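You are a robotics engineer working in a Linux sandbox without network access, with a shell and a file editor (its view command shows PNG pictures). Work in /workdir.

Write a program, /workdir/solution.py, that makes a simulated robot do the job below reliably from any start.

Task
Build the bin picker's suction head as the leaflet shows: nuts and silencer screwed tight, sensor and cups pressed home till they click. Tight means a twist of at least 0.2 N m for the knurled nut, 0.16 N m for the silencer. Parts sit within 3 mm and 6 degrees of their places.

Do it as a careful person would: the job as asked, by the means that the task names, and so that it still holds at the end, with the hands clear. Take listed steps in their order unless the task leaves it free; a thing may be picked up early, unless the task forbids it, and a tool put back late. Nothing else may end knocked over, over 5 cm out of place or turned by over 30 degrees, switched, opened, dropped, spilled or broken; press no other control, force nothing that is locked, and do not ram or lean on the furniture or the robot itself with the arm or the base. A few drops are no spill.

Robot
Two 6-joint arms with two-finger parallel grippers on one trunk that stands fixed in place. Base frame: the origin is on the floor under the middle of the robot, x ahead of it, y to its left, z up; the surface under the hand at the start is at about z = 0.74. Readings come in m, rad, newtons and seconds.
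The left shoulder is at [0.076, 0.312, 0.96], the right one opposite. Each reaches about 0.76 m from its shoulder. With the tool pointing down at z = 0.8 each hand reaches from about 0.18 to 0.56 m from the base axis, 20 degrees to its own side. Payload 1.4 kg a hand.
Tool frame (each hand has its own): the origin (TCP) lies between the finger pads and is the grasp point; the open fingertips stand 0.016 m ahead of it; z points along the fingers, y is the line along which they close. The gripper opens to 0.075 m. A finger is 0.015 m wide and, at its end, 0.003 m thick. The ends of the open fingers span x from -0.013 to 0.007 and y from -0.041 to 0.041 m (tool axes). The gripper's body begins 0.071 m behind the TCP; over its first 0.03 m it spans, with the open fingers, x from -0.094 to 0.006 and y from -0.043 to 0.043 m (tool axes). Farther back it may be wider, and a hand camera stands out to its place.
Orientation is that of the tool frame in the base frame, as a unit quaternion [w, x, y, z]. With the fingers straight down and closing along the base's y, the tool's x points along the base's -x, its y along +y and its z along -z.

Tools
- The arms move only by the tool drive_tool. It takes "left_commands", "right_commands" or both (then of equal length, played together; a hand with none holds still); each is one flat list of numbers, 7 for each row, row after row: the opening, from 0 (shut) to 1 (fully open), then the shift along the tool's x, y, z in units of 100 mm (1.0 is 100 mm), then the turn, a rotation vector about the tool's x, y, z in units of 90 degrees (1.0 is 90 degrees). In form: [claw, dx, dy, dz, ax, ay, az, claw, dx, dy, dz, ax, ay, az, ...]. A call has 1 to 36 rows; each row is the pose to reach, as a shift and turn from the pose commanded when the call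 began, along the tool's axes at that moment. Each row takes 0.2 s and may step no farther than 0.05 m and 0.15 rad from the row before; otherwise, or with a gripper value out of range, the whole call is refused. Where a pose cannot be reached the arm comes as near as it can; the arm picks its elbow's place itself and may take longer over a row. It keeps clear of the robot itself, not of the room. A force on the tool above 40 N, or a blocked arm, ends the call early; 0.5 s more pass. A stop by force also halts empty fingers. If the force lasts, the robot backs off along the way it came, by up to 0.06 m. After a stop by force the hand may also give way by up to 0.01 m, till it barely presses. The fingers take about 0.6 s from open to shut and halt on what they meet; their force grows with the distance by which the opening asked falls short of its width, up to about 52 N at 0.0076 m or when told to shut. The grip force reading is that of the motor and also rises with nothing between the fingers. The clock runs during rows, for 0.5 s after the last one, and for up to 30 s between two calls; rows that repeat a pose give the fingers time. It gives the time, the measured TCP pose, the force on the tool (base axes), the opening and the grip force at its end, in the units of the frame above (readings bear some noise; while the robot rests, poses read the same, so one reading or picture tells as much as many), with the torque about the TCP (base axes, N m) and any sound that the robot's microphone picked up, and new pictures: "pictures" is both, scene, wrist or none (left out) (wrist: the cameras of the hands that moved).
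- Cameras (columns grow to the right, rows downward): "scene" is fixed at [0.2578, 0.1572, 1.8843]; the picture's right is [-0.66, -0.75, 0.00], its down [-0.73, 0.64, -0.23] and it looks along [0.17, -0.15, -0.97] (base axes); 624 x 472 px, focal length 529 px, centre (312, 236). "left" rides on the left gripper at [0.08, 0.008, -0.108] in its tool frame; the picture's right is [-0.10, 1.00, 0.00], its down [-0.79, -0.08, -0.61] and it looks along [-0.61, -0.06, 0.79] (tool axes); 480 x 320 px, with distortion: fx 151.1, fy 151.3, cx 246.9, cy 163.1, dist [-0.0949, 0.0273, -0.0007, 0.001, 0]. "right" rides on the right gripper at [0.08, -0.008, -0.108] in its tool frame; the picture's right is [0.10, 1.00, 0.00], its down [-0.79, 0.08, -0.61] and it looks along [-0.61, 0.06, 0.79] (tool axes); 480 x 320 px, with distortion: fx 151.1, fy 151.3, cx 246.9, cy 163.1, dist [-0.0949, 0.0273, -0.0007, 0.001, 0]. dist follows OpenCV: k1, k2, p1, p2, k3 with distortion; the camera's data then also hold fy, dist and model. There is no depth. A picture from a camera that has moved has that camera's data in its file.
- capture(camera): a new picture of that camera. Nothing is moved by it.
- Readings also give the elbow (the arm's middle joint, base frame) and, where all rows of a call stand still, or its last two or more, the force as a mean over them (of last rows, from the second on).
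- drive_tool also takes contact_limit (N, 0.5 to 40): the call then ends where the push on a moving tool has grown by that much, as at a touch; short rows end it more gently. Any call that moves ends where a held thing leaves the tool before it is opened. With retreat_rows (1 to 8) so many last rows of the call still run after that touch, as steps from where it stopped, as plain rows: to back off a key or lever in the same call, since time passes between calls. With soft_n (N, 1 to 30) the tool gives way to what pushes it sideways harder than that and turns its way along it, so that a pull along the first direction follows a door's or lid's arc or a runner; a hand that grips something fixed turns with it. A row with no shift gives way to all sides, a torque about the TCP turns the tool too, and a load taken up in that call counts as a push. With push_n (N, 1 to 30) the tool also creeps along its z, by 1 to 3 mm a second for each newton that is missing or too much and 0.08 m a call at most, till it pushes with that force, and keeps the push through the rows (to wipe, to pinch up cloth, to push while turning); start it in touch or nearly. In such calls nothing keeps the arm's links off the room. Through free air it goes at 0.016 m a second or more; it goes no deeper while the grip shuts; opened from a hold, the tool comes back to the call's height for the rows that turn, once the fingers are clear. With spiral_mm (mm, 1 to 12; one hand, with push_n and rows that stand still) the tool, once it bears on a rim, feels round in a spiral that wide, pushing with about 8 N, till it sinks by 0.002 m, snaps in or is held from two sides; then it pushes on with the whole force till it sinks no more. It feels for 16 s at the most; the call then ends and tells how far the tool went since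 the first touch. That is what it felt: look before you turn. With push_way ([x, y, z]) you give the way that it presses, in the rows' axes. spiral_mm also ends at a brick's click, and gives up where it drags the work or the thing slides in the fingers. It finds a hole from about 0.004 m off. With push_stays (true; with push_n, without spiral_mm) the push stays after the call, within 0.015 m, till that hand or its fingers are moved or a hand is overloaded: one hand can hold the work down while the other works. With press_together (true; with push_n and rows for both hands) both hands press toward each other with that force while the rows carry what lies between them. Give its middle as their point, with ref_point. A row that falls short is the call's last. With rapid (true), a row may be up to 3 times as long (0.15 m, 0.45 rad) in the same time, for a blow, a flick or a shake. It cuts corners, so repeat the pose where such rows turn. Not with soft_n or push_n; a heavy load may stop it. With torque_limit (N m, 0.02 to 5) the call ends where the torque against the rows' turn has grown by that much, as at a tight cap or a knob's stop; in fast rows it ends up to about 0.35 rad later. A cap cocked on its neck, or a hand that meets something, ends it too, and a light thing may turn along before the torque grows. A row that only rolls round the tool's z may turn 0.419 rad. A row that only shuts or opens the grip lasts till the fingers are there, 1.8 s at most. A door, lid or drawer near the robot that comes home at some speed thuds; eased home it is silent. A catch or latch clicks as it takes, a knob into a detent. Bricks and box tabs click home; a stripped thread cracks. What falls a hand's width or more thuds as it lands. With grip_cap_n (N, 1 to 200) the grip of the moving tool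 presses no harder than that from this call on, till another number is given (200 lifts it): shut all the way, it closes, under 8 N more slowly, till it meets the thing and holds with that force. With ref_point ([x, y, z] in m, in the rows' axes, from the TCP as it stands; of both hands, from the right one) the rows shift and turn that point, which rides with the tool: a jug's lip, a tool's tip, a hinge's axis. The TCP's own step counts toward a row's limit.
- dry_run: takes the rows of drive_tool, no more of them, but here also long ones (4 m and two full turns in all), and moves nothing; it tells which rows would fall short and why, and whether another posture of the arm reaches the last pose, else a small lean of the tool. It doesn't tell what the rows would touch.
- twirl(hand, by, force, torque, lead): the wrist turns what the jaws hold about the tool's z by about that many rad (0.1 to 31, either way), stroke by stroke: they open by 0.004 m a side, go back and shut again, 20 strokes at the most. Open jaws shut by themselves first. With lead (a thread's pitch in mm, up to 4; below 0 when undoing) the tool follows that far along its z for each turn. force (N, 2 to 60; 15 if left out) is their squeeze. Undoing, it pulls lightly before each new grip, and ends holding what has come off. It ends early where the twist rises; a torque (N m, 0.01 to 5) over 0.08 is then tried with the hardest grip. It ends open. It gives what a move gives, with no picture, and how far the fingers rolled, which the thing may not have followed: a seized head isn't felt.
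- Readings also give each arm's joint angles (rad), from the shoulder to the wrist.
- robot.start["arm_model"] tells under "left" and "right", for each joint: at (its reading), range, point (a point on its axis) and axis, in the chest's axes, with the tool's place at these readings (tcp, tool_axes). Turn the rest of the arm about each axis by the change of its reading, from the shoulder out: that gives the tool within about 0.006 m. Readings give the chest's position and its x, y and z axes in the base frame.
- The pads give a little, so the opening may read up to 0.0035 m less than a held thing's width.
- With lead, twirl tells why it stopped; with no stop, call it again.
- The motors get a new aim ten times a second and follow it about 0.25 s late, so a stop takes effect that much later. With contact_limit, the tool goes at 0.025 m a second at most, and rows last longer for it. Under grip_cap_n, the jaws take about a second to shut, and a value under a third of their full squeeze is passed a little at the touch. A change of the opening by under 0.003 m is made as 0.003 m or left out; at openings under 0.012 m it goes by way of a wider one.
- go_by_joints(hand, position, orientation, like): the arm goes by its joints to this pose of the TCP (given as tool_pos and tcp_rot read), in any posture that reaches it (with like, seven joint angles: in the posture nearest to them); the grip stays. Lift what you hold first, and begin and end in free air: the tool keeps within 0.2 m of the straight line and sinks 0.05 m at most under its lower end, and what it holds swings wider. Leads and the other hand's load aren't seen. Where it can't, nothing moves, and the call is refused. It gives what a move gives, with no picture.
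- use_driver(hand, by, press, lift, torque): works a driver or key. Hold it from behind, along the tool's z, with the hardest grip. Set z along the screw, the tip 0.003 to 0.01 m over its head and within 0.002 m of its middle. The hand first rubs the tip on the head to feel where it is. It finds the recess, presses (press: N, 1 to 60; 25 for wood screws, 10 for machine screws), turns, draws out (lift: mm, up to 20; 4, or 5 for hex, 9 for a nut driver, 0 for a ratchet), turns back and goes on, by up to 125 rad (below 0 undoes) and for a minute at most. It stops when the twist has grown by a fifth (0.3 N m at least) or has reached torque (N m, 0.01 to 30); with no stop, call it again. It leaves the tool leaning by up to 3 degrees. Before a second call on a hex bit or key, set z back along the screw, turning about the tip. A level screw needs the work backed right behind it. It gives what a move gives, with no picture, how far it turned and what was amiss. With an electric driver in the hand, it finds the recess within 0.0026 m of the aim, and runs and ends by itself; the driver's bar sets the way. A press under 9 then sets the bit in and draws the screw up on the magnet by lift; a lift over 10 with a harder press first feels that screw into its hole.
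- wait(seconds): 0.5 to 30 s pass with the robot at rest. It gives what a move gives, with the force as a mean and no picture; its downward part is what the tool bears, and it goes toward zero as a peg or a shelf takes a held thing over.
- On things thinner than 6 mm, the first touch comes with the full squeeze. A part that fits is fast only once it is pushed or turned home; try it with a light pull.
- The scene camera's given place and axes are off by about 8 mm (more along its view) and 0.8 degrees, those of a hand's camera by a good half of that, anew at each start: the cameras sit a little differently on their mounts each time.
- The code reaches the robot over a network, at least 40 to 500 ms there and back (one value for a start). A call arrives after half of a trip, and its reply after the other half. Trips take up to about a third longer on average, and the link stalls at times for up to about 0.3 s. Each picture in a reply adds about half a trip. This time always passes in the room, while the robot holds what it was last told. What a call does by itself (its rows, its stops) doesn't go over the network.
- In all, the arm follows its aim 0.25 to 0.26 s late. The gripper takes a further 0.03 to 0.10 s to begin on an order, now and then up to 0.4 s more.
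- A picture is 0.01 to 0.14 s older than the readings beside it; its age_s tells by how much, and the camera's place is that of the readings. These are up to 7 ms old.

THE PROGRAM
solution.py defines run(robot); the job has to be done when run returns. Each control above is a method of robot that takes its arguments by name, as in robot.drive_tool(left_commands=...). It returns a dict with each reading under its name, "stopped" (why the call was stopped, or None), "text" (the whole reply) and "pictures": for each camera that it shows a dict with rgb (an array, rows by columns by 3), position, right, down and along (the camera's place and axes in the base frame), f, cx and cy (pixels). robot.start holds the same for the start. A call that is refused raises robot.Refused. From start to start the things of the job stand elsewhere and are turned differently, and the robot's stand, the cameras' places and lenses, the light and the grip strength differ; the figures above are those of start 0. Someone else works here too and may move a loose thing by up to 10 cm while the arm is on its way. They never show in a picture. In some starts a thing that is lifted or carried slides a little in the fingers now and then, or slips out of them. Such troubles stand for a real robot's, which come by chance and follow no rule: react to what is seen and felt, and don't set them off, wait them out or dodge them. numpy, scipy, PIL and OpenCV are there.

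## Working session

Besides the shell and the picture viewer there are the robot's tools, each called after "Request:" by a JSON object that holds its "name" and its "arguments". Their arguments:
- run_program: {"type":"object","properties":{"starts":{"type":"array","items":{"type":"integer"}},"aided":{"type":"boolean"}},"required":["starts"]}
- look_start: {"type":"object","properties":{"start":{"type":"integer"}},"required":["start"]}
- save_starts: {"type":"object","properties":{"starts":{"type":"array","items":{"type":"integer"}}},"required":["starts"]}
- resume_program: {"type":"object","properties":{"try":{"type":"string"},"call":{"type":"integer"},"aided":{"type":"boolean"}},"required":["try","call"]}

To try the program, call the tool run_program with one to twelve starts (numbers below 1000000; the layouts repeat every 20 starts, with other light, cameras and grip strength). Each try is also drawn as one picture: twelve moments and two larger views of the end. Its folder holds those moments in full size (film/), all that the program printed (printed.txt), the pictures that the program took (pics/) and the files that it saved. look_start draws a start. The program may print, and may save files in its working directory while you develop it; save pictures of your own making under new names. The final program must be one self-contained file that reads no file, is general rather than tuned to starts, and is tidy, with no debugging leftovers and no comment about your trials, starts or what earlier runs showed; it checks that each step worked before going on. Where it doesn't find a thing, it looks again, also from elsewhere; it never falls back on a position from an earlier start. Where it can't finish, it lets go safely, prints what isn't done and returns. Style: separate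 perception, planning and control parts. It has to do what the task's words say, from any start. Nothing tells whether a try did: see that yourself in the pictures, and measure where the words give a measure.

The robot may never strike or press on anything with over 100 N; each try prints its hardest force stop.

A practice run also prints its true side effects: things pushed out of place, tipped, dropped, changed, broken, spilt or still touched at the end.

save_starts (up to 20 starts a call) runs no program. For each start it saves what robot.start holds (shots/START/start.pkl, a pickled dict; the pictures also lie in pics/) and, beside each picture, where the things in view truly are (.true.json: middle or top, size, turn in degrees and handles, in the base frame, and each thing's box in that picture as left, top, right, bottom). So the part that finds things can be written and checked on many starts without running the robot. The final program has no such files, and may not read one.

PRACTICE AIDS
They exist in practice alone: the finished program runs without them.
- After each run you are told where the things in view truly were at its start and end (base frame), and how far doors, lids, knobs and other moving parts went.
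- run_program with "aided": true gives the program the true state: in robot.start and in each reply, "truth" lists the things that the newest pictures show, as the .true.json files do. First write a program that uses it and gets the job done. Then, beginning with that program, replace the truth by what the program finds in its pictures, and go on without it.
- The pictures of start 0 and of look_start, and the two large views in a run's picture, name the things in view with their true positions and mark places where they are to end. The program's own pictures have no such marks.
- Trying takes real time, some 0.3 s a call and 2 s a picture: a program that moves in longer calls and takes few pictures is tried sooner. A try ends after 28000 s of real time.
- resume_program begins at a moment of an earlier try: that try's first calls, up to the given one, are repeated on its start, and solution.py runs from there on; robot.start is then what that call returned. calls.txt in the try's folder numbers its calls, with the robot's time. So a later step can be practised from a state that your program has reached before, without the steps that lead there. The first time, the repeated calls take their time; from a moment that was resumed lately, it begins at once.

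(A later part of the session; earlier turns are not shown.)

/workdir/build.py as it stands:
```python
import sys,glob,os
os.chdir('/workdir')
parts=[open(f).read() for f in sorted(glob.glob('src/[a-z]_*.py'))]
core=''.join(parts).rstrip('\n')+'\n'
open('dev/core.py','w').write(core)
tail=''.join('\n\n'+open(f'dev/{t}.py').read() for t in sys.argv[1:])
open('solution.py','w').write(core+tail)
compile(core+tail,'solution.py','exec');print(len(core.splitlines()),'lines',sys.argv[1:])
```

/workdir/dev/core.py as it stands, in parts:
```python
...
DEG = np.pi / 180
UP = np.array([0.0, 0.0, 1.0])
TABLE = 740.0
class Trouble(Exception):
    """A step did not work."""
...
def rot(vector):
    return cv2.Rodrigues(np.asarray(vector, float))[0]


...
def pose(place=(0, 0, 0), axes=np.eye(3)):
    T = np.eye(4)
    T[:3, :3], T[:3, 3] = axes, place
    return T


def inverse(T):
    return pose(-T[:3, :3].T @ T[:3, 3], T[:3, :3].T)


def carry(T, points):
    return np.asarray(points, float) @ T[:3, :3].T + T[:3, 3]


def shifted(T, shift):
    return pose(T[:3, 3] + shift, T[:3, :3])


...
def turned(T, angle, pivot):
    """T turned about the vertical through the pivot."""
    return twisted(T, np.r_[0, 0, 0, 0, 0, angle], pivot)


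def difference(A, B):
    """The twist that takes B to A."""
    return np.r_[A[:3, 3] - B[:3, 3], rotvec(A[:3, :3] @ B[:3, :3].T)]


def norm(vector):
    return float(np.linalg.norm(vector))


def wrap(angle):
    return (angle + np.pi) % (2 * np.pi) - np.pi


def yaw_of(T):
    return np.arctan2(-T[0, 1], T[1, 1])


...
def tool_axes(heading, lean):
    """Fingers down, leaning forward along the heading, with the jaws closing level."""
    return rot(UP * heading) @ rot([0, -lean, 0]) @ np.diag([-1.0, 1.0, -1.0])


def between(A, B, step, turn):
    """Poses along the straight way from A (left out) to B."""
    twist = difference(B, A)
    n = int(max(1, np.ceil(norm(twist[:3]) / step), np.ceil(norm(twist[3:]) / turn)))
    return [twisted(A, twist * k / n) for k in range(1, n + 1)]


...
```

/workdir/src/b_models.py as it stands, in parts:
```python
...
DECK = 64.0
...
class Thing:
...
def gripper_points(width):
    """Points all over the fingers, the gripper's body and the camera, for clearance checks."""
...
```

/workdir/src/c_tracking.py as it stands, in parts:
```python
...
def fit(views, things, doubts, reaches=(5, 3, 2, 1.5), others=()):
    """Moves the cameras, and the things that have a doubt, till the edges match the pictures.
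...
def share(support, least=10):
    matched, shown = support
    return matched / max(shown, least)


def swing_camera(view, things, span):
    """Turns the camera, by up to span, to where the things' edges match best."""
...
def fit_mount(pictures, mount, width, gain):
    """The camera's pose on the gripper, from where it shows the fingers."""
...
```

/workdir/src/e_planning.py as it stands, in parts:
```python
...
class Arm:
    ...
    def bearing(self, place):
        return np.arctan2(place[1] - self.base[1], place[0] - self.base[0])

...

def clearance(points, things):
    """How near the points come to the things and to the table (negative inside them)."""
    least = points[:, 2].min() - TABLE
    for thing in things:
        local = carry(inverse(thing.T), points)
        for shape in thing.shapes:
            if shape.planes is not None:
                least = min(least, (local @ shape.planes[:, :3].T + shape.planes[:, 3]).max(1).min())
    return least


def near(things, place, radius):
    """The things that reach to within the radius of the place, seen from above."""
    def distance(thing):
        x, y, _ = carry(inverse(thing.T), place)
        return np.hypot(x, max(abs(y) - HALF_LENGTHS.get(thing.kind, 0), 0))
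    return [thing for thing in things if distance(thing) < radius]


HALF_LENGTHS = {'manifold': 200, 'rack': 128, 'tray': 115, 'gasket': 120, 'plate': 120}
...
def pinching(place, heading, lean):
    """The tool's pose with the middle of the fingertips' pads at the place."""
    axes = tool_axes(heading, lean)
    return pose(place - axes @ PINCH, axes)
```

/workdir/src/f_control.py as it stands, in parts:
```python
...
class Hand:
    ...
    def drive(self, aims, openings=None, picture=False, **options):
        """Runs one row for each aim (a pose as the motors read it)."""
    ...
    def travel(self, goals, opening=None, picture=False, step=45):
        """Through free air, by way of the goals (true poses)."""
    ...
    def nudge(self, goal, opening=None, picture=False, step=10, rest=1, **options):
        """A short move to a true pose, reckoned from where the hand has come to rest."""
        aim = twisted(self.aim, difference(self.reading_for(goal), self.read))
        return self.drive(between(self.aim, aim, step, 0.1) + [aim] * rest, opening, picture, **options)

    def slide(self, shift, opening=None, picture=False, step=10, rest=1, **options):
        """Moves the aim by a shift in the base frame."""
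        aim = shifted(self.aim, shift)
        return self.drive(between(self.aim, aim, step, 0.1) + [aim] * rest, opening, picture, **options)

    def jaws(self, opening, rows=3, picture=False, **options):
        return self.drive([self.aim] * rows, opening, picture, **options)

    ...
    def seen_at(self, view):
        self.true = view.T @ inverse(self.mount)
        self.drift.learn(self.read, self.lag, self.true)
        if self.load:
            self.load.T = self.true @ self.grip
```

```bash
cd /workdir/src
cat > d_bench.py <<'E'
class Bench:
    """All that is known of where the things are."""

    def __init__(self):
        self.things = []

    def all(self, kind):
        return [thing for thing in self.things if thing.kind == kind]

    def one(self, kind):
        return self.all(kind)[0]

    def around(self, hand, radius=280):
        return [thing for thing in near(self.things, hand.true[:3, 3], radius) if thing is not hand.load]

    def look(self, hand, anchor, loose=None):
        """Finds from its newest picture where the hand is, measured from the anchor.

        The things in loose (with their doubts) are located afresh. Returns how well each thing showed.
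        """
        loose = loose or {}
        things = [thing for thing in self.things if thing is anchor or thing in loose or thing in self.around(hand)]
        doubts = {thing: (2, 2, 0, 0, 0, 0.01) for thing in things if anchor not in (thing, thing.home)} | loose
        before = {thing: thing.T for thing in things}
        trained, best = len(hand.drift.looks) > 1, None
        for span in (0, 0.05, 0.12) if trained else (0.1, 0.05, 0):
            view = hand.view((4, 4, 4, 0.02, 0.02, 0.02) if trained and not span else (10, 10, 10, 0.04, 0.04, 0.04))
            if span:
                swing_camera(view, things, span)
            support = fit([view], things, doubts, (8, 5, 3, 2, 1.5) if span else (5, 3, 2, 1.5))
            matched, shown = np.sum(list(support.values()), axis=0)
            if best is None or matched > best[0]:
                best = matched, matched / max(shown, 60), view, support, {thing: thing.T for thing in loose}
            for thing in things:
                thing.T = before[thing]
            if best[1] > 0.7:
                break
        _, quality, view, support, found = best
        if quality < 0.4:
            raise Trouble(f'the {hand.side} camera does not recognise the {anchor.kind}')
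        hand.seen_at(view)
        for thing, T in found.items():
            if share(support[thing]) > 0.4:
                thing.T = T
        return {thing: share(counts) for thing, counts in support.items()}


E
python3 - <<'E'
s=open('e_planning.py').read()
a=s.index('def clearance(');b=s.index('def near(')
s=s[:a]+'''def gaps(points, things):
    """How near the points come to the table and to each solid of the things (negative inside)."""
    found = [points[:, 2].min() - TABLE]
    for thing in things:
        local = carry(inverse(thing.T), points)
        found += [(local @ shape.planes[:, :3].T + shape.planes[:, 3]).max(1).min()
                  for shape in thing.shapes if shape.planes is not None]
    return np.array(found)


'''+s[b:]
s+='''def awkwardness(arm, T, points, obstacles, rise=30):
    """A cost for the hand working at T: near the joints' limits or near the obstacles it is high."""
    margin = min(arm.margin(T), arm.margin(shifted(T, UP * rise)))
    if margin < 0.05:
        return np.inf
    gap = gaps(carry(T, points), obstacles)
    return (40 * max(0.45 - margin, 0) ** 2 + 0.1 * np.sum(np.maximum(6 - gap, 0) ** 2)
            + 20 * np.sum(np.maximum(1 - gap, 0)))


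def best_heading(arm, place, lean, opening, obstacles):
    """The cost and the tool's pose of the best way to pinch at the place with this lean."""
    points, obstacles, options = gripper_points(opening), near(obstacles, place, 150), []
    for swing in np.arange(-90, 91, 10) * DEG:
        T = pinching(place, arm.bearing(place) + swing, lean)
        options.append((awkwardness(arm, T, points, obstacles) + 1.5 * swing ** 2, T))
    return min(options, key=lambda option: option[0])


def plan_transfer(arm, source, target, openings, obstacles):
    """The cost and the tool's poses at both ends of carrying a round thing, which must stay upright."""
    options = []
    for lean in np.arange(15, 49, 3) * DEG:
        (a, A), (b, B) = (best_heading(arm, place, lean, opening, obstacles)
                          for place, opening in zip((source, target), openings))
        options.append((a + b + 4 * lean ** 2, A, B))
    return min(options, key=lambda option: option[0])


def within_reach(arm, T, margin=0.12):
    """T, or the nearest pose to it on the way to the shoulder that the arm reaches."""
    back = arm.base - T[:3, 3]
    for step in range(0, 200, 5):
        trial = shifted(T, back * [1, 1, 0] / norm(back[:2]) * step)
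        if arm.margin(trial) > margin:
            return trial
    return T


def route(arm, start, goal, points, obstacles, room=18):
    """Poses that lead up from the start, over the obstacles and down to the goal."""
    way = [start] + between(start, goal, 25, 0.2)
    height = max(start[2, 3], goal[2, 3])
    while height < 1000 and any(
            gaps(carry(shifted(T, UP * (height - T[2, 3])), points), near(obstacles, T[:3, 3], 220)).min() < room for T in way):
        height += 8
    over = [within_reach(arm, shifted(T, UP * (height - T[2, 3]))) for T in [start] + between(start, goal, 90, 0.28)]
    return over + [goal]


'''
open('e_planning.py','w').write(s)
E
cat > ../dev/devlib.py <<'E'
# ---- dev helpers
import pickle,time,os,sys,traceback
np.set_printoptions(precision=2,suppress=True,linewidth=220)
LOG=[];LOOKS=[]
NAMES={'filter cartridge':'filter','ejector nozzle':'nozzle','gasket':'gasket','cup plate':'plate','knurled nut':'nut','silencer':'silencer','proximity sensor':'sensor','large suction cup':'large cup','small suction cup':'small cup'}
class Spy:
    def __init__(s,robot):
        s.r=robot;s.start=robot.start;s.Refused=robot.Refused;s.n=0;s.last=robot.start;s.truth=robot.start.get('truth');s.t0=time.time()
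        s.keep('start',{},robot.start)
    def keep(s,name,kw,r):
        LOG.append((name,kw,{k:({c:{a:b for a,b in p.items() if a!='rgb'} for c,p in v.items()} if k=='pictures' else v) for k,v in r.items()},time.time()-s.t0))
        for c,p in r.get('pictures',{}).items(): p['call']=s.n;p['cam']=c
    def __getattr__(s,name):
        f=getattr(s.r,name)
        def g(**kw):
            s.n+=1;r=f(**kw);s.last=r;s.keep(name,kw,r)
            if r.get('truth') and r.get('pictures'): s.truth=r['truth']
            return r
        return g
def true_of(robot,thing):
    ts=[t for t in (robot.truth or []) if NAMES.get(t['name'])==thing.kind]
    if not ts: return None
    c=carry(thing.T,(0,0,thing.height/2))
    t=min(ts,key=lambda t:norm(np.array(t['centre'])*1e3-c))
    return np.array(t['centre'])*1e3,c,t
def tell(robot,hand,tag,thing=None,goal=None):
    s=f'[{robot.n}] {tag} t={robot.last.get("time_s")} w={hand.width:.1f} F={hand.force} M={hand.moment} r-a={difference(hand.read,hand.aim)[:3]}'
    if goal is not None:
        d=difference(hand.true,goal);s+=f' off={d[:3]} {d[3:]/DEG}'
    if thing is not None and hand.picture is not None:
        r=true_of(robot,thing)
        if r: s+=f' TRUE={r[0]} tilt={r[2]["tilt"]} yaw={r[2]["yaw"]} est-true={r[1]-r[0]}'
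    if robot.last.get('stopped'): s+=' STOP '+str(robot.last['stopped'])
    print(s)
def truth_bench(robot,truth):
    b=Bench()
    for t in truth:
        k=NAMES.get(t['name'])
        if k: b.things.append(Thing(k,pose([t['centre'][0]*1e3,t['centre'][1]*1e3,t['foot_top_z'][0]*1e3],rot(UP*(t['yaw']+90)*DEG))))
    o=b.one('nozzle').place-[476,-222,744]
    for k,p in(('manifold',(565.8,49.8)),('rack',(476,-285)),('tray',(476,385))): b.things.append(Thing(k,pose(np.r_[p,TABLE]+o)))
    for t in b.things:
        if t.kind in('filter','nozzle','sensor'): t.home=b.one('rack')
        if 'cup' in t.kind: t.home=b.one('tray')
    return b
_look=Bench.look
def look(self,hand,anchor,loose=None):
    pred=hand.true;t0=time.time()
    rec=dict(call=hand.picture['call'],side=hand.side,pic={k:v for k,v in hand.picture.items() if k!='rgb'},pred=pred,read=hand.read,lag=hand.lag,mount=hand.mount,gain=hand.gain,width=hand.width,grip=hand.grip,load=self.things.index(hand.load) if hand.load else None,
             things=[(t.kind,t.T,self.things.index(t.home) if t.home else None) for t in self.things],anchor=self.things.index(anchor),loose={self.things.index(t):d for t,d in (loose or {}).items()})
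    LOOKS.append(rec)
    r=_look(self,hand,anchor,loose);rec['true']=hand.true
    d=difference(hand.true,pred)
    if VERBOSE: print(f'   look {rec["call"]} {anchor.kind} q={r[anchor]:.2f} surprise={d[:3]} {d[3:]/DEG}',*[f'{t.kind}:{r[t]:.2f}' for t in loose or {}],f'{time.time()-t0:.2f}s')
    return r
Bench.look=look
VERBOSE=True
def save(): pickle.dump((LOG,LOOKS),open('log.pkl','wb'))
E
cat > ../dev/x3.py <<'E'
def run(robot):
    robot=Spy(robot)
    try: exp(robot)
    finally: save()
def pts(hand,opening=None):
    P=gripper_points(opening or hand.opening)
    if hand.load:
        L=HALF_LENGTHS.get(hand.load.kind,0);r=28 if L else 15
        P=np.r_[P,carry(hand.grip,[(x,y,0) for x in(-r,0,r) for y in np.linspace(-L-r*(L==0),L+r*(L==0),13 if L else 3)])]
    return P
def go(b,h,T,opening=None,first=(),picture=True):
    way=route(h.arm,first[-1] if first else h.true,T,pts(h,opening),[t for t in b.things if t is not h.load])
    h.travel(list(first)+way,opening,picture)
def exp(robot):
    b=truth_bench(robot,pickle.load(open('/workdir/dev/truth10.pkl','rb')))
    L,R=Hand(robot,'left'),Hand(robot,'right');h=R
    L.travel([pose((300,420,980),tool_axes(0,15*DEG))])
    pics=[R.picture];man,rack=b.one('manifold'),b.one('rack')
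    h.travel([pose((400,-280,920),tool_axes(10*DEG,15*DEG))],picture=True);pics.append(h.picture)
    m0=h.mount;h.mount=fit_mount(pics,h.mount,h.width,1.0);print('mount',(inverse(m0)@h.mount)[:3,3])
    b.look(h,rack)
    h.travel([pose((470,-80,920),tool_axes(25*DEG,25*DEG))],picture=True);b.look(h,man)
    fs=sorted(b.all('filter'),key=lambda t:-t.place[1])
    for n,(f,y) in enumerate(zip(fs,(60,-60))):
        seat=carry(man.T,(0,y,DECK))
        t0=time.time();c,A,B=plan_transfer(h.arm,f.place+UP*24,seat+UP*10,(32,24),[t for t in b.things if t is not f]);print(c,time.time()-t0,np.arccos(-A[2,2])/DEG,yaw_of(A)/DEG,yaw_of(B)/DEG)
        go(b,h,shifted(A,UP*30),32);b.look(h,rack);tell(robot,h,'hover',f,shifted(A,UP*30))
        for k in range(3):
            h.nudge(A,picture=True);b.look(h,rack);tell(robot,h,'down',f,A)
            if norm(difference(h.true,A)[:3])<1.5: break
        h.jaws(0,5,True,grip_cap_n=25);print(robot.last['text']);b.look(h,rack);tell(robot,h,'grip',f,A)
        h.load,h.grip=f,inverse(h.true)@f.T;print('grip',carry(h.grip,(0,0,24)))
        def at(z,off=(0,0)):
            G=pose(seat+[off[0],off[1],z])@inverse(h.grip)
            return turned(G,wrap(yaw_of(B)-yaw_of(G)),seat+[off[0],off[1],0])
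        go(b,h,at(20),first=[shifted(h.true,UP*8),shifted(h.true,UP*16)]);b.look(h,man);tell(robot,h,'over',f,at(20))
        az=h.arm.bearing(seat);rad=np.array([np.cos(az),np.sin(az)]);tan=np.array([-rad[1],rad[0]])
        for off,spiral in ((0*rad,0),(1.2*rad,0),(-1.2*rad,0),(1.2*tan,0),(2.2*rad,0),(2.2*tan,0),(0*rad,0)) if n==0 else ((2.5*rad,4),(-2.5*tan,4),(-3*rad+tan,4),(0*rad,0)):
            print('=== offset',off,'seat',seat)
            for k in range(4):
                h.nudge(at(6,off),picture=True);b.look(h,man);tell(robot,h,'aim',f,at(6,off))
                if norm(difference(h.true,at(6,off))[:2])<0.6 and abs(difference(h.true,at(6,off))[2])<4: break
            z=f.place[2]-seat[2]
            if spiral:
                h.slide(-UP*(z+1),picture=True,step=4);b.look(h,man);tell(robot,h,'touch',f,at(0))
                r=h.drive([h.aim]*2,picture=True,push_n=6,spiral_mm=spiral,push_way=[float(x) for x in h.aim[:3,:3].T@-UP]);print(r['text'][:600]);h.aim=h.read
            else:
                h.slide(-UP*(z+10),picture=True,step=3)
            b.look(h,man);tell(robot,h,'in',f,at(0))
            if off.any() or (n==0 and not LOG[-1][1].get('x') and len([1 for e in LOG])<30):
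                h.nudge(at(8,off),step=5)
        h.jaws(24,3);h.slide(UP*25,picture=True);h.load=None;f.home=man;f.T=pose(seat-UP*22);b.look(h,man);tell(robot,h,'released',f)
E
cd ..; python3 - <<'E'
import json,pickle
for i in range(20):
    T={}
    for c in('scene','left','right'):
        for t in json.load(open(f'shots/{i}/pics/000_{c}.true.json'))['things']: T[(t['name'],tuple(t['centre']))]=t
    pickle.dump(list(T.values()),open(f'dev/truth{i}.pkl','wb'));print(i,len(T),end='; ')
E
python3 build.py devlib x3
```

```text
0 15; 1 15; 2 15; 3 15; 4 15; 5 15; 6 15; 7 15; 8 15; 9 15; 10 15; 11 15; 12 15; 13 15; 14 15; 15 15; 16 15; 17 15; 18 15; 19 15; 782 lines ['devlib', 'x3']
```

Request:
{"name": "run_program", "arguments": {"starts": [10], "aided": true}}

```text
start 10: the program ran to its end; ended at 170 s after 79 calls; force stops 0; side effects: none; picture: runs/005_start10/film.png
truly, at the start (base frame, m): filter cartridge middle [0.476, -0.18, 0.757], turned -90.0 degrees; filter cartridge middle [0.476, -0.264, 0.757], turned -90.0 degrees; filter cartridge middle [0.476, -0.306, 0.757], turned -90.0 degrees; filter cartridge middle [0.476, -0.39, 0.757], turned -90.0 degrees; ejector nozzle middle [0.476, -0.222, 0.764], turned -90.0 degrees; gasket middle [0.581, -0.305, 0.756], turned -90.0 degrees; cup plate middle [0.581, 0.405, 0.769], turned -90.0 degrees; knurled nut middle [0.41, 0.049, 0.748], turned -75.0 degrees; knurled nut middle [0.492, 0.157, 0.748], turned -123.0 degrees; silencer middle [0.478, -0.027, 0.758], turned -58.0 degrees; proximity sensor middle [0.476, -0.348, 0.766], turned -90.0 degrees; large suction cup middle [0.476, 0.478, 0.763], turned -90.0 degrees; small suction cup middle [0.476, 0.416, 0.763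], turned -90.0 degrees; small suction cup middle [0.476, 0.292, 0.763], turned -90.0 degrees; large suction cup middle [0.476, 0.354, 0.763], turned -90.0 degrees
truly, at the end (base frame, m): filter cartridge middle [0.566, 0.11, 0.801], turned -71.0 degrees; filter cartridge middle [0.557, -0.019, 0.817], turned -71.0 degrees; filter cartridge middle [0.476, -0.306, 0.757], turned -90.0 degrees; filter cartridge middle [0.476, -0.39, 0.757], turned -90.0 degrees; ejector nozzle middle [0.476, -0.222, 0.764], turned -90.0 degrees; gasket middle [0.581, -0.305, 0.756], turned -90.0 degrees; cup plate middle [0.581, 0.405, 0.769], turned -90.0 degrees; knurled nut middle [0.41, 0.049, 0.748], turned -75.0 degrees; knurled nut middle [0.492, 0.157, 0.748], turned -123.0 degrees; silencer middle [0.478, -0.027, 0.758], turned -58.0 degrees; proximity sensor middle [0.476, -0.348, 0.766], turned -90.0 degrees; large suction cup middle [0.476, 0.478, 0.763], turned -90.0 degrees; small suction cup middle [0.476, 0.416, 0.763], turned -90.0 degrees; small suction cup middle [0.476, 0.292, 0.763], turned -90.0 degrees; large suction cup middle [0.476, 0.354, 0.763], turned -90.0 degrees; leaflet middle [0.762, 0.02, 0.873], turned -97.0 degrees
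 -0.004, 0.991, 0.003]
left_wrist_force: [-0.8, 0.1, -0.3]
left_mean force: [-0.17, -0.23, -0.03]
left_moment: [0.02, -0.01, 0.01]
left_width: 0.075
left_finger_force: 0.0
left_joint angles: [-0.464, -0.086, 0.0, 1.89, 1.098, 1.461, -0.445]
left_elbow: [0.058, 0.2989, 1.223]
right_tool_pos: [0.5555, -0.0073, 0.8294]
right_tcp_rot: [0.304, -0.213, 0.925, 0.082]
right_wrist_force: [-2.4, -2.0, 6.9]
right_mean force: [1.35, 0.38, 7.45]
right_moment: [0.05, -0.14, 0.04]
right_width: 0.0166
right_finger_force: 22.3
right_joi
   look 71 manifold q=0.84 surprise=[ 1.53 -0.2   2.02] [ 0.02 -0.38 -0.2 ] 0.05s
[71] in t=159.0 w=16.6 F=[1.35 0.38 7.45] M=[ 0.05 -0.14  0.04] r-a=[0. 0. 0.] off=[-4.64  3.67 -2.3 ] [ 4.99 -8.68 -0.08] TRUE=[563.  -5. 817.] tilt=1 yaw=-71.0 est-true=[ 1.18  0.19 -1.18]
=== offset [0. 0.] seat [565.8 -10.2 804. ]
   look 73 manifold q=0.88 surprise=[1.17 1.84 0.32] [ 0.42 -0.28 -0.14] 0.06s
[73] aim t=161.8 w=16.6 F=[2.8 1.2 5.2] M=[ 0.12 -0.15 -0.01] r-a=[ -5.3    4.39 -18.2 ] off=[-4.17  1.86 -7.45] [0.12 1.28 0.11] TRUE=[560.  -8. 817.] tilt=9 yaw=-70.0 est-true=[ 1.17 -0.29 -1.54]
   look 74 manifold q=0.85 surprise=[-0.8   0.23 -0.91] [-0.15  0.23  0.12] 0.06s
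[74] aim t=162.9 w=16.6 F=[11.2  7.5  4.7] M=[ 0.13  0.01 -0.02] r-a=[ -9.25   5.18 -24.79] off=[-4.48  1.34 -7.31] [-0.23  1.77  0.2 ] TRUE=[559.  -9. 817.] tilt=9 yaw=-70.0 est-true=[ 1.68  0.07 -1.44]
   look 75 manifold q=0.87 surprise=[-0.59  0.05  0.56] [-0.03 -0.03  0.  ] 0.06s
[75] aim t=164.0 w=16.6 F=[-8.7 -3.6  2.7] M=[ 0.17 -0.11  0.01] r-a=[-15.44   4.2  -32.41] off=[-6.44 -0.76 -6.86] [-0.64  1.57  0.44] TRUE=[558. -11. 817.] tilt=10 yaw=-70.0 est-true=[ 0.78 -0.16 -0.99]
   look 76 manifold q=0.85 surprise=[-0.65 -0.37 -0.63] [0.04 0.13 0.07] 0.05s
[76] aim t=165.1 w=16.6 F=[-1.9  0.1  2.1] M=[ 0.19 -0.06  0.01] r-a=[-21.92   1.8  -38.71] off=[-7.03 -2.44 -6.71] [-0.76  1.93  0.49] TRUE=[557. -13. 818.] tilt=10 yaw=-70.0 est-true=[ 1.06  0.12 -1.86]
   look 77 manifold q=0.86 surprise=[-1.03  2.29  0.18] [0.06 0.05 0.23] 0.06s
[77] in t=166.8 w=16.6 F=[3.  2.3 5.2] M=[ 0.14  0.09 -0.03] r-a=[-22.32   1.5  -30.06] off=[-7.11 -2.65 -0.83] [-0.6   1.49  0.45] TRUE=[557. -13. 817.] tilt=9 yaw=-70.0 est-true=[ 1.14 -0.03 -0.95]
   look 79 manifold q=0.81 surprise=[-1.89 -0.28 -1.77] [-0.17 -0.    0.07] 0.06s
[79] released t=169.7 w=23.7 F=[-0.9 -0.8  0.5] M=[0.02 0.07 0.03] r-a=[-34.32 -12.4  -58.76] TRUE=[557. -19. 817.] tilt=0 yaw=-71.0 est-true=[  8.8   8.8 -22. ]
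```

```bash
cd /workdir; grep -v -E '^(left_|right_|chest|time_s)' runs/005_start10/printed.txt | cut -c1-330 | grep -v '^   look' | head -90;  grep '^   look' runs/005_start10/printed.txt | head -12
```

```text
mount [0.09 2.99 0.1 ]
4.050395949650841 0.1843583583831787 45.0 16.098155187257714 39.02553273003595
[4] hover t=8.9 w=31.9 F=[0.8 0.6 1.3] M=[ 0.    0.05 -0.03] r-a=[ 0.17 -0.23  0.55] off=[-2.89 -1.96  5.81] [-0.41 -0.49  0.03] TRUE=[ 476. -180.  757.] tilt=0 yaw=-90.0 est-true=[0. 0. 0.]
[5] down t=10.9 w=31.9 F=[-0.4 -0.3  0.9] M=[-0.02  0.01  0.01] r-a=[-0.63 -0.35 -0.38] off=[-0.75 -1.66 -1.17] [-0.33  0.46  0.13] TRUE=[ 476. -180.  757.] tilt=0 yaw=-90.0 est-true=[0. 0. 0.]
[6] down t=12.4 w=31.9 F=[-0.5 -0.3  1.1] M=[-0.01  0.    0.05] r-a=[ 0.28 -0.45 -0.64] off=[ 0.93 -1.08 -0.27] [-0.06  0.08  0.11] TRUE=[ 476. -180.  757.] tilt=0 yaw=-90.0 est-true=[0. 0. 0.]
right joints allow a turn about the tool's z of: [1.92, -2.094]
[7] grip t=15.3 w=16.8 F=[-0.26 -0.23  0.31] M=[ 0.   -0.06  0.02] r-a=[ 0.18 -0.45 -0.84] off=[ 0.66 -0.37 -0.42] [0.1  0.15 0.13] TRUE=[ 476. -181.  757.] tilt=0 yaw=-90.0 est-true=[0. 1. 0.]
grip [ 1.06  0.5  10.33]
[8] over t=19.1 w=16.8 F=[5.  4.6 0. ] M=[ 0.06 -0.05  0.04] r-a=[-0.38  0.26 -1.31] off=[ 1.31 -3.82 -4.14] [-0.71  0.06  0.05] TRUE=[567. 105. 832.] tilt=1 yaw=-67.0 est-true=[0.09 0.75 0.8 ]
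=== offset [0. 0.] seat [565.8 109.8 804. ]
[9] aim t=20.4 w=16.8 F=[-1.1 -0.4  0.5] M=[-0.02 -0.03  0.03] r-a=[ 0.4  -2.7  -0.43] off=[-0.32 -1.99  0.42] [-0.29  0.23  0.02] TRUE=[565. 107. 823.] tilt=1 yaw=-67.0 est-true=[0.4  0.71 0.38]
[10] aim t=21.5 w=16.8 F=[-11.4  -9.8   0. ] M=[ 0.02 -0.06  0.04] r-a=[ 0.19 -1.48 -0.5 ] off=[-0.3   1.26  0.62] [ 0.12 -0.09  0.09] TRUE=[565. 111. 824.] tilt=0 yaw=-67.0 est-true=[ 0.53  0.1  -0.37]
[11] aim t=22.6 w=16.8 F=[-0.5 -0.3  0.4] M=[-0.03  0.04 -0.03] r-a=[-0.02 -0.07  0.52] off=[-0.15  1.42  0.69] [ 0.15 -0.18  0.13] TRUE=[565. 111. 824.] tilt=0 yaw=-67.0 est-true=[ 0.7   0.28 -0.28]
[12] aim t=23.7 w=16.8 F=[-1.1 -1.2  0.1] M=[-0.02 -0.05  0.01] r-a=[-0.9  -0.24 -2.7 ] off=[-1.45  0.35 -3.28] [-0.14  0.14  0.13] TRUE=[564. 110. 820.] tilt=0 yaw=-67.0 est-true=[ 0.29  0.11 -0.3 ]
[13] in t=25.6 w=16.8 F=[-0.2 -0.6  0.4] M=[-0.03  0.05 -0.04] r-a=[-0.3   0.36  3.8 ] off=[-0.46  0.85 -3.  ] [ 0.17 -0.24  0.12] TRUE=[565. 110. 814.] tilt=0 yaw=-67.0 est-true=[0.41 0.72 0.03]
=== offset [0.93 0.76] seat [565.8 109.8 804. ]
[15] aim t=28.2 w=16.8 F=[-5.7 -5.1 -1. ] M=[ 0.02 -0.01  0.01] r-a=[-0.4   0.04  1.04] off=[ 0.4  -0.43  3.51] [-0.11  0.06 -0.18] TRUE=[567. 110. 827.] tilt=0 yaw=-67.0 est-true=[ 0.13  0.07 -0.51]
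[16] in t=30.5 w=16.8 F=[-4.4 -2.8  2.6] M=[-0.03 -0.02 -0.05] r-a=[-0.1  -0.16  9.63] off=[ 1.39  0.43 -1.35] [ 0.04 -0.05 -0.1 ] TRUE=[567. 110. 816.] tilt=0 yaw=-67.0 est-true=[ 0.21  0.23 -0.34]
=== offset [-0.93 -0.76] seat [565.8 109.8 804. ]
[18] aim t=32.7 w=16.8 F=[ 3.8  0.9 -0.5] M=[ 0.05 -0.06  0.02] r-a=[ 1.55 -0.54 -6.15] off=[ 0.72  0.68 -8.07] [-0.12  0.22 -0.14] TRUE=[565. 109. 815.] tilt=0 yaw=-67.0 est-true=[ 0.53  0.67 -0.09]
[19] aim t=33.8 w=16.8 F=[ 0.5 -0.2 -0.9] M=[ 0.01 -0.01  0.03] r-a=[-0.39 -2.31 -7.53] off=[-1.96 -1.42 -1.46] [-0.42  0.6  -0.14] TRUE=[562. 107. 822.] tilt=1 yaw=-67.0 est-true=[ 0.72  0.47 -0.55]
[20] aim t=34.9 w=16.8 F=[3.1 3.5 0.1] M=[ 0.01  0.03 -0.01] r-a=[-0.59 -1.1  -3.49] off=[-0.33  1.13  4.03] [ 0.07 -0.43  0.07] TRUE=[565. 110. 827.] tilt=0 yaw=-67.0 est-true=[-0.32  0.2   0.07]
[21] aim t=36.1 w=16.8 F=[11.   9.4 -0.9] M=[-0.1   0.06 -0.01] r-a=[-1.18  0.14 -0.73] off=[-0.84  1.39  2.73] [ 0.32 -0.08  0.19] TRUE=[564. 110. 826.] tilt=0 yaw=-67.0 est-true=[ 0.04  0.56 -0.24]
[22] in t=38.4 w=16.8 F=[-1.2  0.  -0.1] M=[ 0.04 -0.02  0.  ] r-a=[-0.48  0.64  2.23] off=[-0.08  0.25 -6.45] [ 0.35 -0.14  0.08] TRUE=[565. 110. 811.] tilt=0 yaw=-67.0 est-true=[ 0.76  0.17 -0.41]
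=== offset [-0.76  0.93] seat [565.8 109.8 804. ]
[24] aim t=40.9 w=16.8 F=[ 2.3  1.6 -1.8] M=[ 0.01 -0.05  0.  ] r-a=[-0.86 -1.93 -9.93] off=[-1.4  -2.55 -2.04] [-0.34  0.68 -0.1 ] TRUE=[563. 108. 821.] tilt=1 yaw=-67.0 est-true=[ 0.43  0.06 -0.12]
[25] aim t=42.0 w=16.8 F=[-0.5 -1.   0. ] M=[0.02 0.02 0.  ] r-a=[-0.03 -1.85 -3.05] off=[0.37 0.13 7.13] [ 0.07 -0.18 -0.1 ] TRUE=[565. 111. 830.] tilt=0 yaw=-67.0 est-true=[ 0.48 -0.12  0.15]
[26] aim t=43.1 w=16.8 F=[-1.6 -2.1  0. ] M=[0.02 0.03 0.03] r-a=[-0.12 -1.59 -1.07] off=[-0.03  0.34  2.37] [ 0.13 -0.2  -0.09] TRUE=[565. 111. 825.] tilt=0 yaw=-67.0 est-true=[0.09 0.11 0.4 ]
[27] in t=45.4 w=16.8 F=[ 0.6 -0.9  2.2] M=[-0.04  0.09  0.01] r-a=[ 0.58 -1.09  7.84] off=[ 0.31  1.69 -0.93] [ 0.32 -0.6  -0.14] TRUE=[566. 111. 816.] tilt=1 yaw=-67.0 est-true=[0.32 0.59 0.14]
=== offset [1.71 1.39] seat [565.8 109.8 804. ]
[29] aim t=47.7 w=16.8 F=[-8.  -6.3 -0.5] M=[ 0.03 -0.04 -0.04] r-a=[-1.01 -0.98 -1.7 ] off=[-1.87  0.62 -1.12] [-0.07 -0.24  0.29] TRUE=[565. 112. 822.] tilt=0 yaw=-67.0 est-true=[ 0.69 -0.19 -0.1 ]
[30] aim t=48.9 w=16.8 F=[-1.2 -0.4  1.1] M=[-0.03 -0.02 -0.03] r-a=[-1.12  0.16 -0.54] off=[-0.6   1.01  1.22] [0.17 0.01 0.36] TRUE=[567. 112. 824.] tilt=0 yaw=-67.0 est-true=[-0.13  0.28  0.23]
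[31] aim t=50.0 w=16.8 F=[-0.4  0.4  1.1] M=[0.   0.03 0.01] r-a=[-0.74  0.39 -0.03] off=[0.5  0.04 0.33] [-0.13  0.33  0.05] TRUE=[568. 111. 823.] tilt=0 yaw=-67.0 est-true=[-0.11  0.19  0.29]
[32] in t=52.1 w=16.8 F=[-1.1 -0.4  3.7] M=[-0.09  0.09 -0.03] r-a=[-0.94 -0.11  8.46] off=[ 2.    1.31 -0.68] [-0.01  0.22  0.03] TRUE=[568. 111. 816.] tilt=0 yaw=-67.0 est-true=[-0.28  0.11  0.3 ]
=== offset [-1.39  1.71] seat [565.8 109.8 804. ]
[34] aim t=54.4 w=16.8 F=[ 2.4  1.  -0.6] M=[ 0.04 -0.01  0.05] r-a=[-0.33 -1.48 -7.39] off=[ 1.3  -1.38 -8.16] [-0.26  0.23 -0.06] TRUE=[565. 110. 815.] tilt=1 yaw=-67.0 est-true=[ 0.64  0.04 -0.2 ]
[35] aim t=55.5 w=16.8 F=[ 0.7  0.  -0.9] M=[ 0.01 -0.01  0.01] r-a=[ 0.49 -2.56 -6.08] off=[ 0.64 -0.82  1.17] [ 0.24 -0.38 -0.21] TRUE=[565. 110. 824.] tilt=0 yaw=-67.0 est-true=[0.19 0.75 0.22]
[36] aim t=56.6 w=16.8 F=[-0.5 -1.1  0.4] M=[-0.01  0.    0.  ] r-a=[ 0.22 -1.88 -1.79] off=[-0.37  0.4   4.69] [ 0.15 -0.24 -0.24] TRUE=[564. 112. 828.] tilt=0 yaw=-67.0 est-true=[ 0.15 -0.06 -0.28]
[37] aim t=57.7 w=16.8 F=[1.4 0.4 0.2] M=[ 0.   -0.01 -0.02] r-a=[-1.1  -0.7  -1.27] off=[-0.49  0.49  0.34] [-0.15  0.06  0.02] TRUE=[564. 112. 823.] tilt=0 yaw=-67.0 est-true=[-0.09 -0.05  0.33]
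[38] in t=59.8 w=16.8 F=[-1.1 -0.4  1.5] M=[-0.03  0.05  0.  ] r-a=[2.1  1.5  8.05] off=[ 1.06  4.61 -0.15] [ 0.52 -0.71 -0.03] TRUE=[567. 114. 817.] tilt=1 yaw=-67.0 est-true=[ 0.1   0.58 -0.05]
=== offset [0. 0.] seat [565.8 109.8 804. ]
[40] aim t=62.1 w=16.8 F=[-2.3 -2.3 -0.3] M=[ 0.02  0.02 -0.05] r-a=[-1.52 -0.05 -2.22] off=[-1.51 -1.3  -3.16] [-0.54  0.69 -0.03] TRUE=[564. 108. 820.] tilt=1 yaw=-67.0 est-true=[ 0.06  0.32 -0.26]
[41] aim t=63.2 w=16.8 F=[ 0.2 -0.3  0.2] M=[-0.03 -0.02 -0.03] r-a=[-1.94 -0.82 -5.04] off=[-0.49 -0.47 -2.69] [-0.2   0.3  -0.05] TRUE=[565. 109. 820.] tilt=0 yaw=-67.0 est-true=[0.22 0.26 0.27]
[42] aim t=64.3 w=16.8 F=[-0.1  0.4 -0.6] M=[ 0.01 -0.01 -0.03] r-a=[-1.81 -1.31 -7.05] off=[ 0.16 -0.52 -2.07] [-0.14 -0.36  0.35] TRUE=[566. 109. 821.] tilt=0 yaw=-67.0 est-true=[ 0.05  0.26 -0.05]
[43] in t=66.2 w=16.8 F=[-1.7  0.1  0.7] M=[-0.01  0.02 -0.02] r-a=[-0.41 -0.01  2.9 ] off=[1.65 0.7  0.44] [ 0.3  -0.87  0.36] TRUE=[567. 110. 818.] tilt=1 yaw=-67.0 est-true=[ 0.71  0.63 -0.46]
[45] released t=69.1 w=23.8 F=[-0.3 -0.4 -0.7] M=[ 0.03 -0.02 -0.01] r-a=[-2.51 -1.51 -9.2 ] TRUE=[566. 110. 801.] tilt=0 yaw=-71.0 est-true=[-0.2 -0.2 -6. ]
2.262816853370061 0.22684931755065918 29.99999999999999 4.948333750024355 29.820488658339112
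[46] hover t=72.9 w=31.8 F=[2.4 0.6 0.2] M=[-0.05  0.01  0.02] r-a=[ 0.79 -0.36  0.74] off=[ 1.66 -3.61  0.44] [ 0.12 -0.11 -0.44] TRUE=[ 476. -264.  757.] tilt=0 yaw=-90.0 est-true=[0. 0. 0.]
[47] down t=74.6 w=31.8 F=[ 2.3 -0.3 -0.9] M=[0.   0.01 0.02] r-a=[ 0.53 -1.43  1.19] off=[-0.25 -1.87 -0.05] [ 0.09 -0.39 -0.05] TRUE=[ 476. -264.  757.] tilt=0 yaw=-90.0 est-true=[0. 0. 0.]
[48] down t=75.7 w=31.8 F=[-1.3  0.2 -0.1] M=[0.   0.   0.01] r-a=[-1.38 -0.77 -0.12] off=[-1.8   1.4  -0.97] [0.25 0.32 0.06] TRUE=[ 476. -264.  757.] tilt=0 yaw=-90.0 est-true=[0. 0. 0.]
[49] down t=76.8 w=31.8 F=[-1.3 -0.1  1.4] M=[ 0.01  0.03 -0.01] r-a=[-1.72  0.49 -0.49] off=[-0.34  1.06 -0.46] [ 0.09 -0.07  0.19] TRUE=[ 476. -264.  757.] tilt=0 yaw=-90.0 est-true=[0. 0. 0.]
right joints allow a turn about the tool's z of: [2.094, -2.094]
[50] grip t=79.5 w=16.6 F=[-2.03  0.14  0.48] M=[-0.03  0.03  0.02] r-a=[-1.42 -0.31 -0.39] off=[-0.08  0.46 -0.62] [-0.06  0.18  0.13] TRUE=[ 476. -263.  757.] tilt=1 yaw=-90.0 est-true=[ 0. -1.  0.]
grip [ 0.63 -0.47 10.49]
[51] over t=83.2 w=16.6 F=[-1.   0.   0.2] M=[-0.03  0.02 -0.02] r-a=[-0.62 -0.65  1.99] off=[-0.95 -2.28  1.81] [ 0.31 -0.26 -0.5 ] TRUE=[564. -12. 839.] tilt=1 yaw=-66.0 est-true=[ 0.96 -0.41 -0.16]
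=== offset [2.17 1.24] seat [565.8 -10.2 804. ]
[52] aim t=84.5 w=16.6 F=[-3.6 -1.6 -0.2] M=[-0.01  0.03  0.01] r-a=[-1.37 -2.43 -0.85] off=[-1.69 -1.23 -3.17] [-0.23  0.38 -0.2 ] TRUE=[566. -10. 820.] tilt=1 yaw=-66.0 est-true=[ 0.15 -0.28 -0.21]
[53] aim t=85.6 w=16.6 F=[-1.3 -1.1  1. ] M=[ 0.01  0.03 -0.03] r-a=[-0.75 -1.54 -2.11] off=[ 0.36  1.13 -1.27] [0.07 0.11 0.08] TRUE=[568.  -7. 822.] tilt=1 yaw=-66.0 est-true=[ 0.29 -0.79 -0.28]
[54] aim t=86.7 w=16.6 F=[10.9  6.2  0.8] M=[-0.04  0.08  0.02] r-a=[-1.16  0.1  -3.16] off=[-0.17  0.93 -1.63] [-0.05  0.08  0.17] TRUE=[567.  -7. 821.] tilt=1 yaw=-65.0 est-true=[ 0.77 -1.03  0.37]
[55] aim t=87.8 w=16.6 F=[12.1  7.8  0.5] M=[-0.07  0.06 -0.04] r-a=[-0.93  0.03 -5.41] off=[-0.47  0.66 -2.15] [ 0.04 -0.04  0.34] TRUE=[567.  -7. 821.] tilt=1 yaw=-65.0 est-true=[ 0.5  -1.26 -0.15]
[56] touch t=89.1 w=16.6 F=[1.3 0.6 0. ] M=[-0.02  0.03  0.01] r-a=[-2.13 -0.47 -4.66] off=[0.93 1.52 0.31] [ 0.01 -0.06  0.27] TRUE=[566.  -8. 817.] tilt=1 yaw=-65.0 est-true=[ 0.74 -0.66  0.31]
[57] in t=108.5 w=16.6 F=[1.25 0.52 7.16] M=[ 0.08 -0.17  0.03] r-a=[0. 0. 0.] off=[ 8.19  6.04 -1.37] [  5.83 -12.01  -0.23] TRUE=[577.  -2. 817.] tilt=6 yaw=-67.0 est-true=[ 1.13 -0.19  0.26]
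=== offset [ 1.24 -2.17] seat [565.8 -10.2 804. ]
[59] aim t=111.6 w=16.6 F=[-7.1 -5.3  3.9] M=[ 0.13 -0.17  0.02] r-a=[ -2.76   4.35 -19.51] off=[-2.6   2.46 -7.23] [-0.03  0.93  0.07] TRUE=[564.  -9. 816.] tilt=1 yaw=-69.0 est-true=[ 0.1  -0.92 -0.3 ]
[60] aim t=112.7 w=16.6 F=[1.6 1.2 2.7] M=[ 0.15 -0.1  -0.02] r-a=[ -5.22   5.04 -27.07] off=[-1.81  0.73 -7.81] [-0.11  1.21  0.05] TRUE=[565. -11. 816.] tilt=1 yaw=-69.0 est-true=[-0.2  -0.67 -0.9 ]
[61] aim t=113.8 w=16.6 F=[2.3 2.1 2.7] M=[ 0.1  -0.14 -0.03] r-a=[ -7.13   4.49 -34.92] off=[-1.98 -0.06 -7.65] [-0.03  0.89  0.17] TRUE=[565. -11. 816.] tilt=1 yaw=-69.0 est-true=[-0.26 -1.43 -0.72]
[62] aim t=114.8 w=16.6 F=[10.8  5.9  3.2] M=[ 0.12 -0.08  0.08] r-a=[-15.9   -0.96 -39.74] off=[-8.93 -5.3  -6.44] [-1.53  2.35  0.25] TRUE=[556. -18. 817.] tilt=1 yaw=-69.0 est-true=[ 1.27 -0.2  -0.64]
[63] touch t=115.9 w=16.6 F=[-0.5  0.4  2.5] M=[ 0.1  -0.11  0.01] r-a=[-16.8   -2.86 -40.37] off=[-9.74 -9.1  -0.42] [-1.94  2.66  0.06] TRUE=[555. -19. 817.] tilt=1 yaw=-69.0 est-true=[ 0.11 -0.99 -0.65]
[64] in t=133.6 w=16.6 F=[0.42 0.28 8.1 ] M=[ 0.02  0.02 -0.03] r-a=[0. 0. 0.] off=[-9.63 -8.75 -0.81] [-0.89 -0.47 -0.77] TRUE=[556. -18. 817.] tilt=1 yaw=-70.0 est-true=[ 0.36 -1.33 -0.8 ]
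=== offset [-3.1  -0.62] seat [565.8 -10.2 804. ]
[66] aim t=136.5 w=16.6 F=[-3.4 -2.2  6.6] M=[-0.09 -0.03 -0.02] r-a=[-14.7  -11.5  -15.31] off=[-4.77 -7.63 -6.63] [-1.5   1.91 -0.01] TRUE=[557. -18. 817.] tilt=2 yaw=-70.0 est-true=[ 0.25 -0.99 -0.8 ]
[67] aim t=137.8 w=16.6 F=[-9.6 -6.5  4.5] M=[-0.06 -0.03 -0.01] r-a=[-15.94 -15.11 -22.36] off=[-0.95 -3.99 -6.76] [-0.64  1.01 -0.32] TRUE=[561. -14. 817.] tilt=0 yaw=-70.0 est-true=[ 0.4  -1.06 -0.85]
[68] aim t=138.9 w=16.6 F=[-3.3 -2.6  3.3] M=[-0.1   0.03  0.  ] r-a=[-18.54 -12.38 -29.  ] off=[-2.73  3.07 -6.68] [0.   0.75 0.5 ] TRUE=[559.  -7. 817.] tilt=1 yaw=-69.0 est-true=[ 0.68 -0.72 -0.73]
[69] aim t=140.0 w=16.6 F=[-1.7 -1.   3.3] M=[-0.08  0.09 -0.02] r-a=[-20.74  -9.5  -35.6 ] off=[-2.82  3.14 -6.62] [0.02 0.63 0.51] TRUE=[560.  -7. 817.] tilt=1 yaw=-69.0 est-true=[-0.36 -0.64 -0.67]
[70] touch t=141.1 w=16.6 F=[-4.  -1.3  1.9] M=[-0.06  0.01 -0.02] r-a=[-20.54  -9.6  -35.27] off=[-5.76  2.57 -0.65] [-0.    0.71  0.45] TRUE=[560.  -7. 817.] tilt=1 yaw=-69.0 est-true=[-0.23 -0.59 -0.7 ]
[71] in t=159.0 w=16.6 F=[1.35 0.38 7.45] M=[ 0.05 -0.14  0.04] r-a=[0. 0. 0.] off=[-4.64  3.67 -2.3 ] [ 4.99 -8.68 -0.08] TRUE=[563.  -5. 817.] tilt=1 yaw=-71.0 est-true=[ 1.18  0.19 -1.18]
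=== offset [0. 0.] seat [565.8 -10.2 804. ]
[73] aim t=161.8 w=16.6 F=[2.8 1.2 5.2] M=[ 0.12 -0.15 -0.01] r-a=[ -5.3    4.39 -18.2 ] off=[-4.17  1.86 -7.45] [0.12 1.28 0.11] TRUE=[560.  -8. 817.] tilt=9 yaw=-70.0 est-true=[ 1.17 -0.29 -1.54]
[74] aim t=162.9 w=16.6 F=[11.2  7.5  4.7] M=[ 0.13  0.01 -0.02] r-a=[ -9.25   5.18 -24.79] off=[-4.48  1.34 -7.31] [-0.23  1.77  0.2 ] TRUE=[559.  -9. 817.] tilt=9 yaw=-70.0 est-true=[ 1.68  0.07 -1.44]
[75] aim t=164.0 w=16.6 F=[-8.7 -3.6  2.7] M=[ 0.17 -0.11  0.01] r-a=[-15.44   4.2  -32.41] off=[-6.44 -0.76 -6.86] [-0.64  1.57  0.44] TRUE=[558. -11. 817.] tilt=10 yaw=-70.0 est-true=[ 0.78 -0.16 -0.99]
[76] aim t=165.1 w=16.6 F=[-1.9  0.1  2.1] M=[ 0.19 -0.06  0.01] r-a=[-21.92   1.8  -38.71] off=[-7.03 -2.44 -6.71] [-0.76  1.93  0.49] TRUE=[557. -13. 818.] tilt=10 yaw=-70.0 est-true=[ 1.06  0.12 -1.86]
[77] in t=166.8 w=16.6 F=[3.  2.3 5.2] M=[ 0.14  0.09 -0.03] r-a=[-22.32   1.5  -30.06] off=[-7.11 -2.65 -0.83] [-0.6   1.49  0.45] TRUE=[557. -13. 817.] tilt=9 yaw=-70.0 est-true=[ 1.14 -0.03 -0.95]
[79] released t=169.7 w=23.7 F=[-0.9 -0.8  0.5] M=[0.02 0.07 0.03] r-a=[-34.32 -12.4  -58.76] TRUE=[557. -19. 817.] tilt=0 yaw=-71.0 est-true=[  8.8   8.8 -22. ]
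   look 2 rack q=0.82 surprise=[0.34 1.75 4.71] [ 1.03 -3.19  3.71] 0.24s
   look 3 manifold q=0.92 surprise=[-1.36  0.79 -4.54] [-0.44  0.45 -0.01] 0.17s
   look 4 rack q=0.97 surprise=[-3.18 -1.52  4.9 ] [-0.36 -0.26  0.41] 0.42s
   look 5 rack q=0.94 surprise=[-0.01 -1.46 -0.25] [-0.12  0.31 -0.02] 0.38s
   look 6 rack q=0.92 surprise=[-0.   -0.98 -0.01] [ 0.   -0.03 -0.04] 0.37s
   look 7 rack q=0.96 surprise=[-0.07  0.31  0.06] [0.02 0.05 0.03] 0.38s
   look 8 manifold q=0.88 surprise=[ 1.36 -3.56 -1.97] [-0.46 -0.05  0.08] 0.05s
   look 9 manifold q=0.90 surprise=[-0.87  0.65 -0.47] [-0.14 -0.01  0.01] 0.05s
   look 10 manifold q=0.89 surprise=[-0.11  0.04  0.69] [ 0.14 -0.04  0.17] 0.05s
   look 11 manifold q=0.88 surprise=[-0.02  0.16 -0.35] [-0.12 -0.03  0.02] 0.05s
   look 12 manifold q=0.87 surprise=[-0.55  0.52 -0.1 ] [ 0.01  0.04 -0.  ] 0.05s
   look 13 manifold q=0.86 surprise=[0.3  0.18 0.43] [-0.04 -0.   -0.04] 0.05s
```

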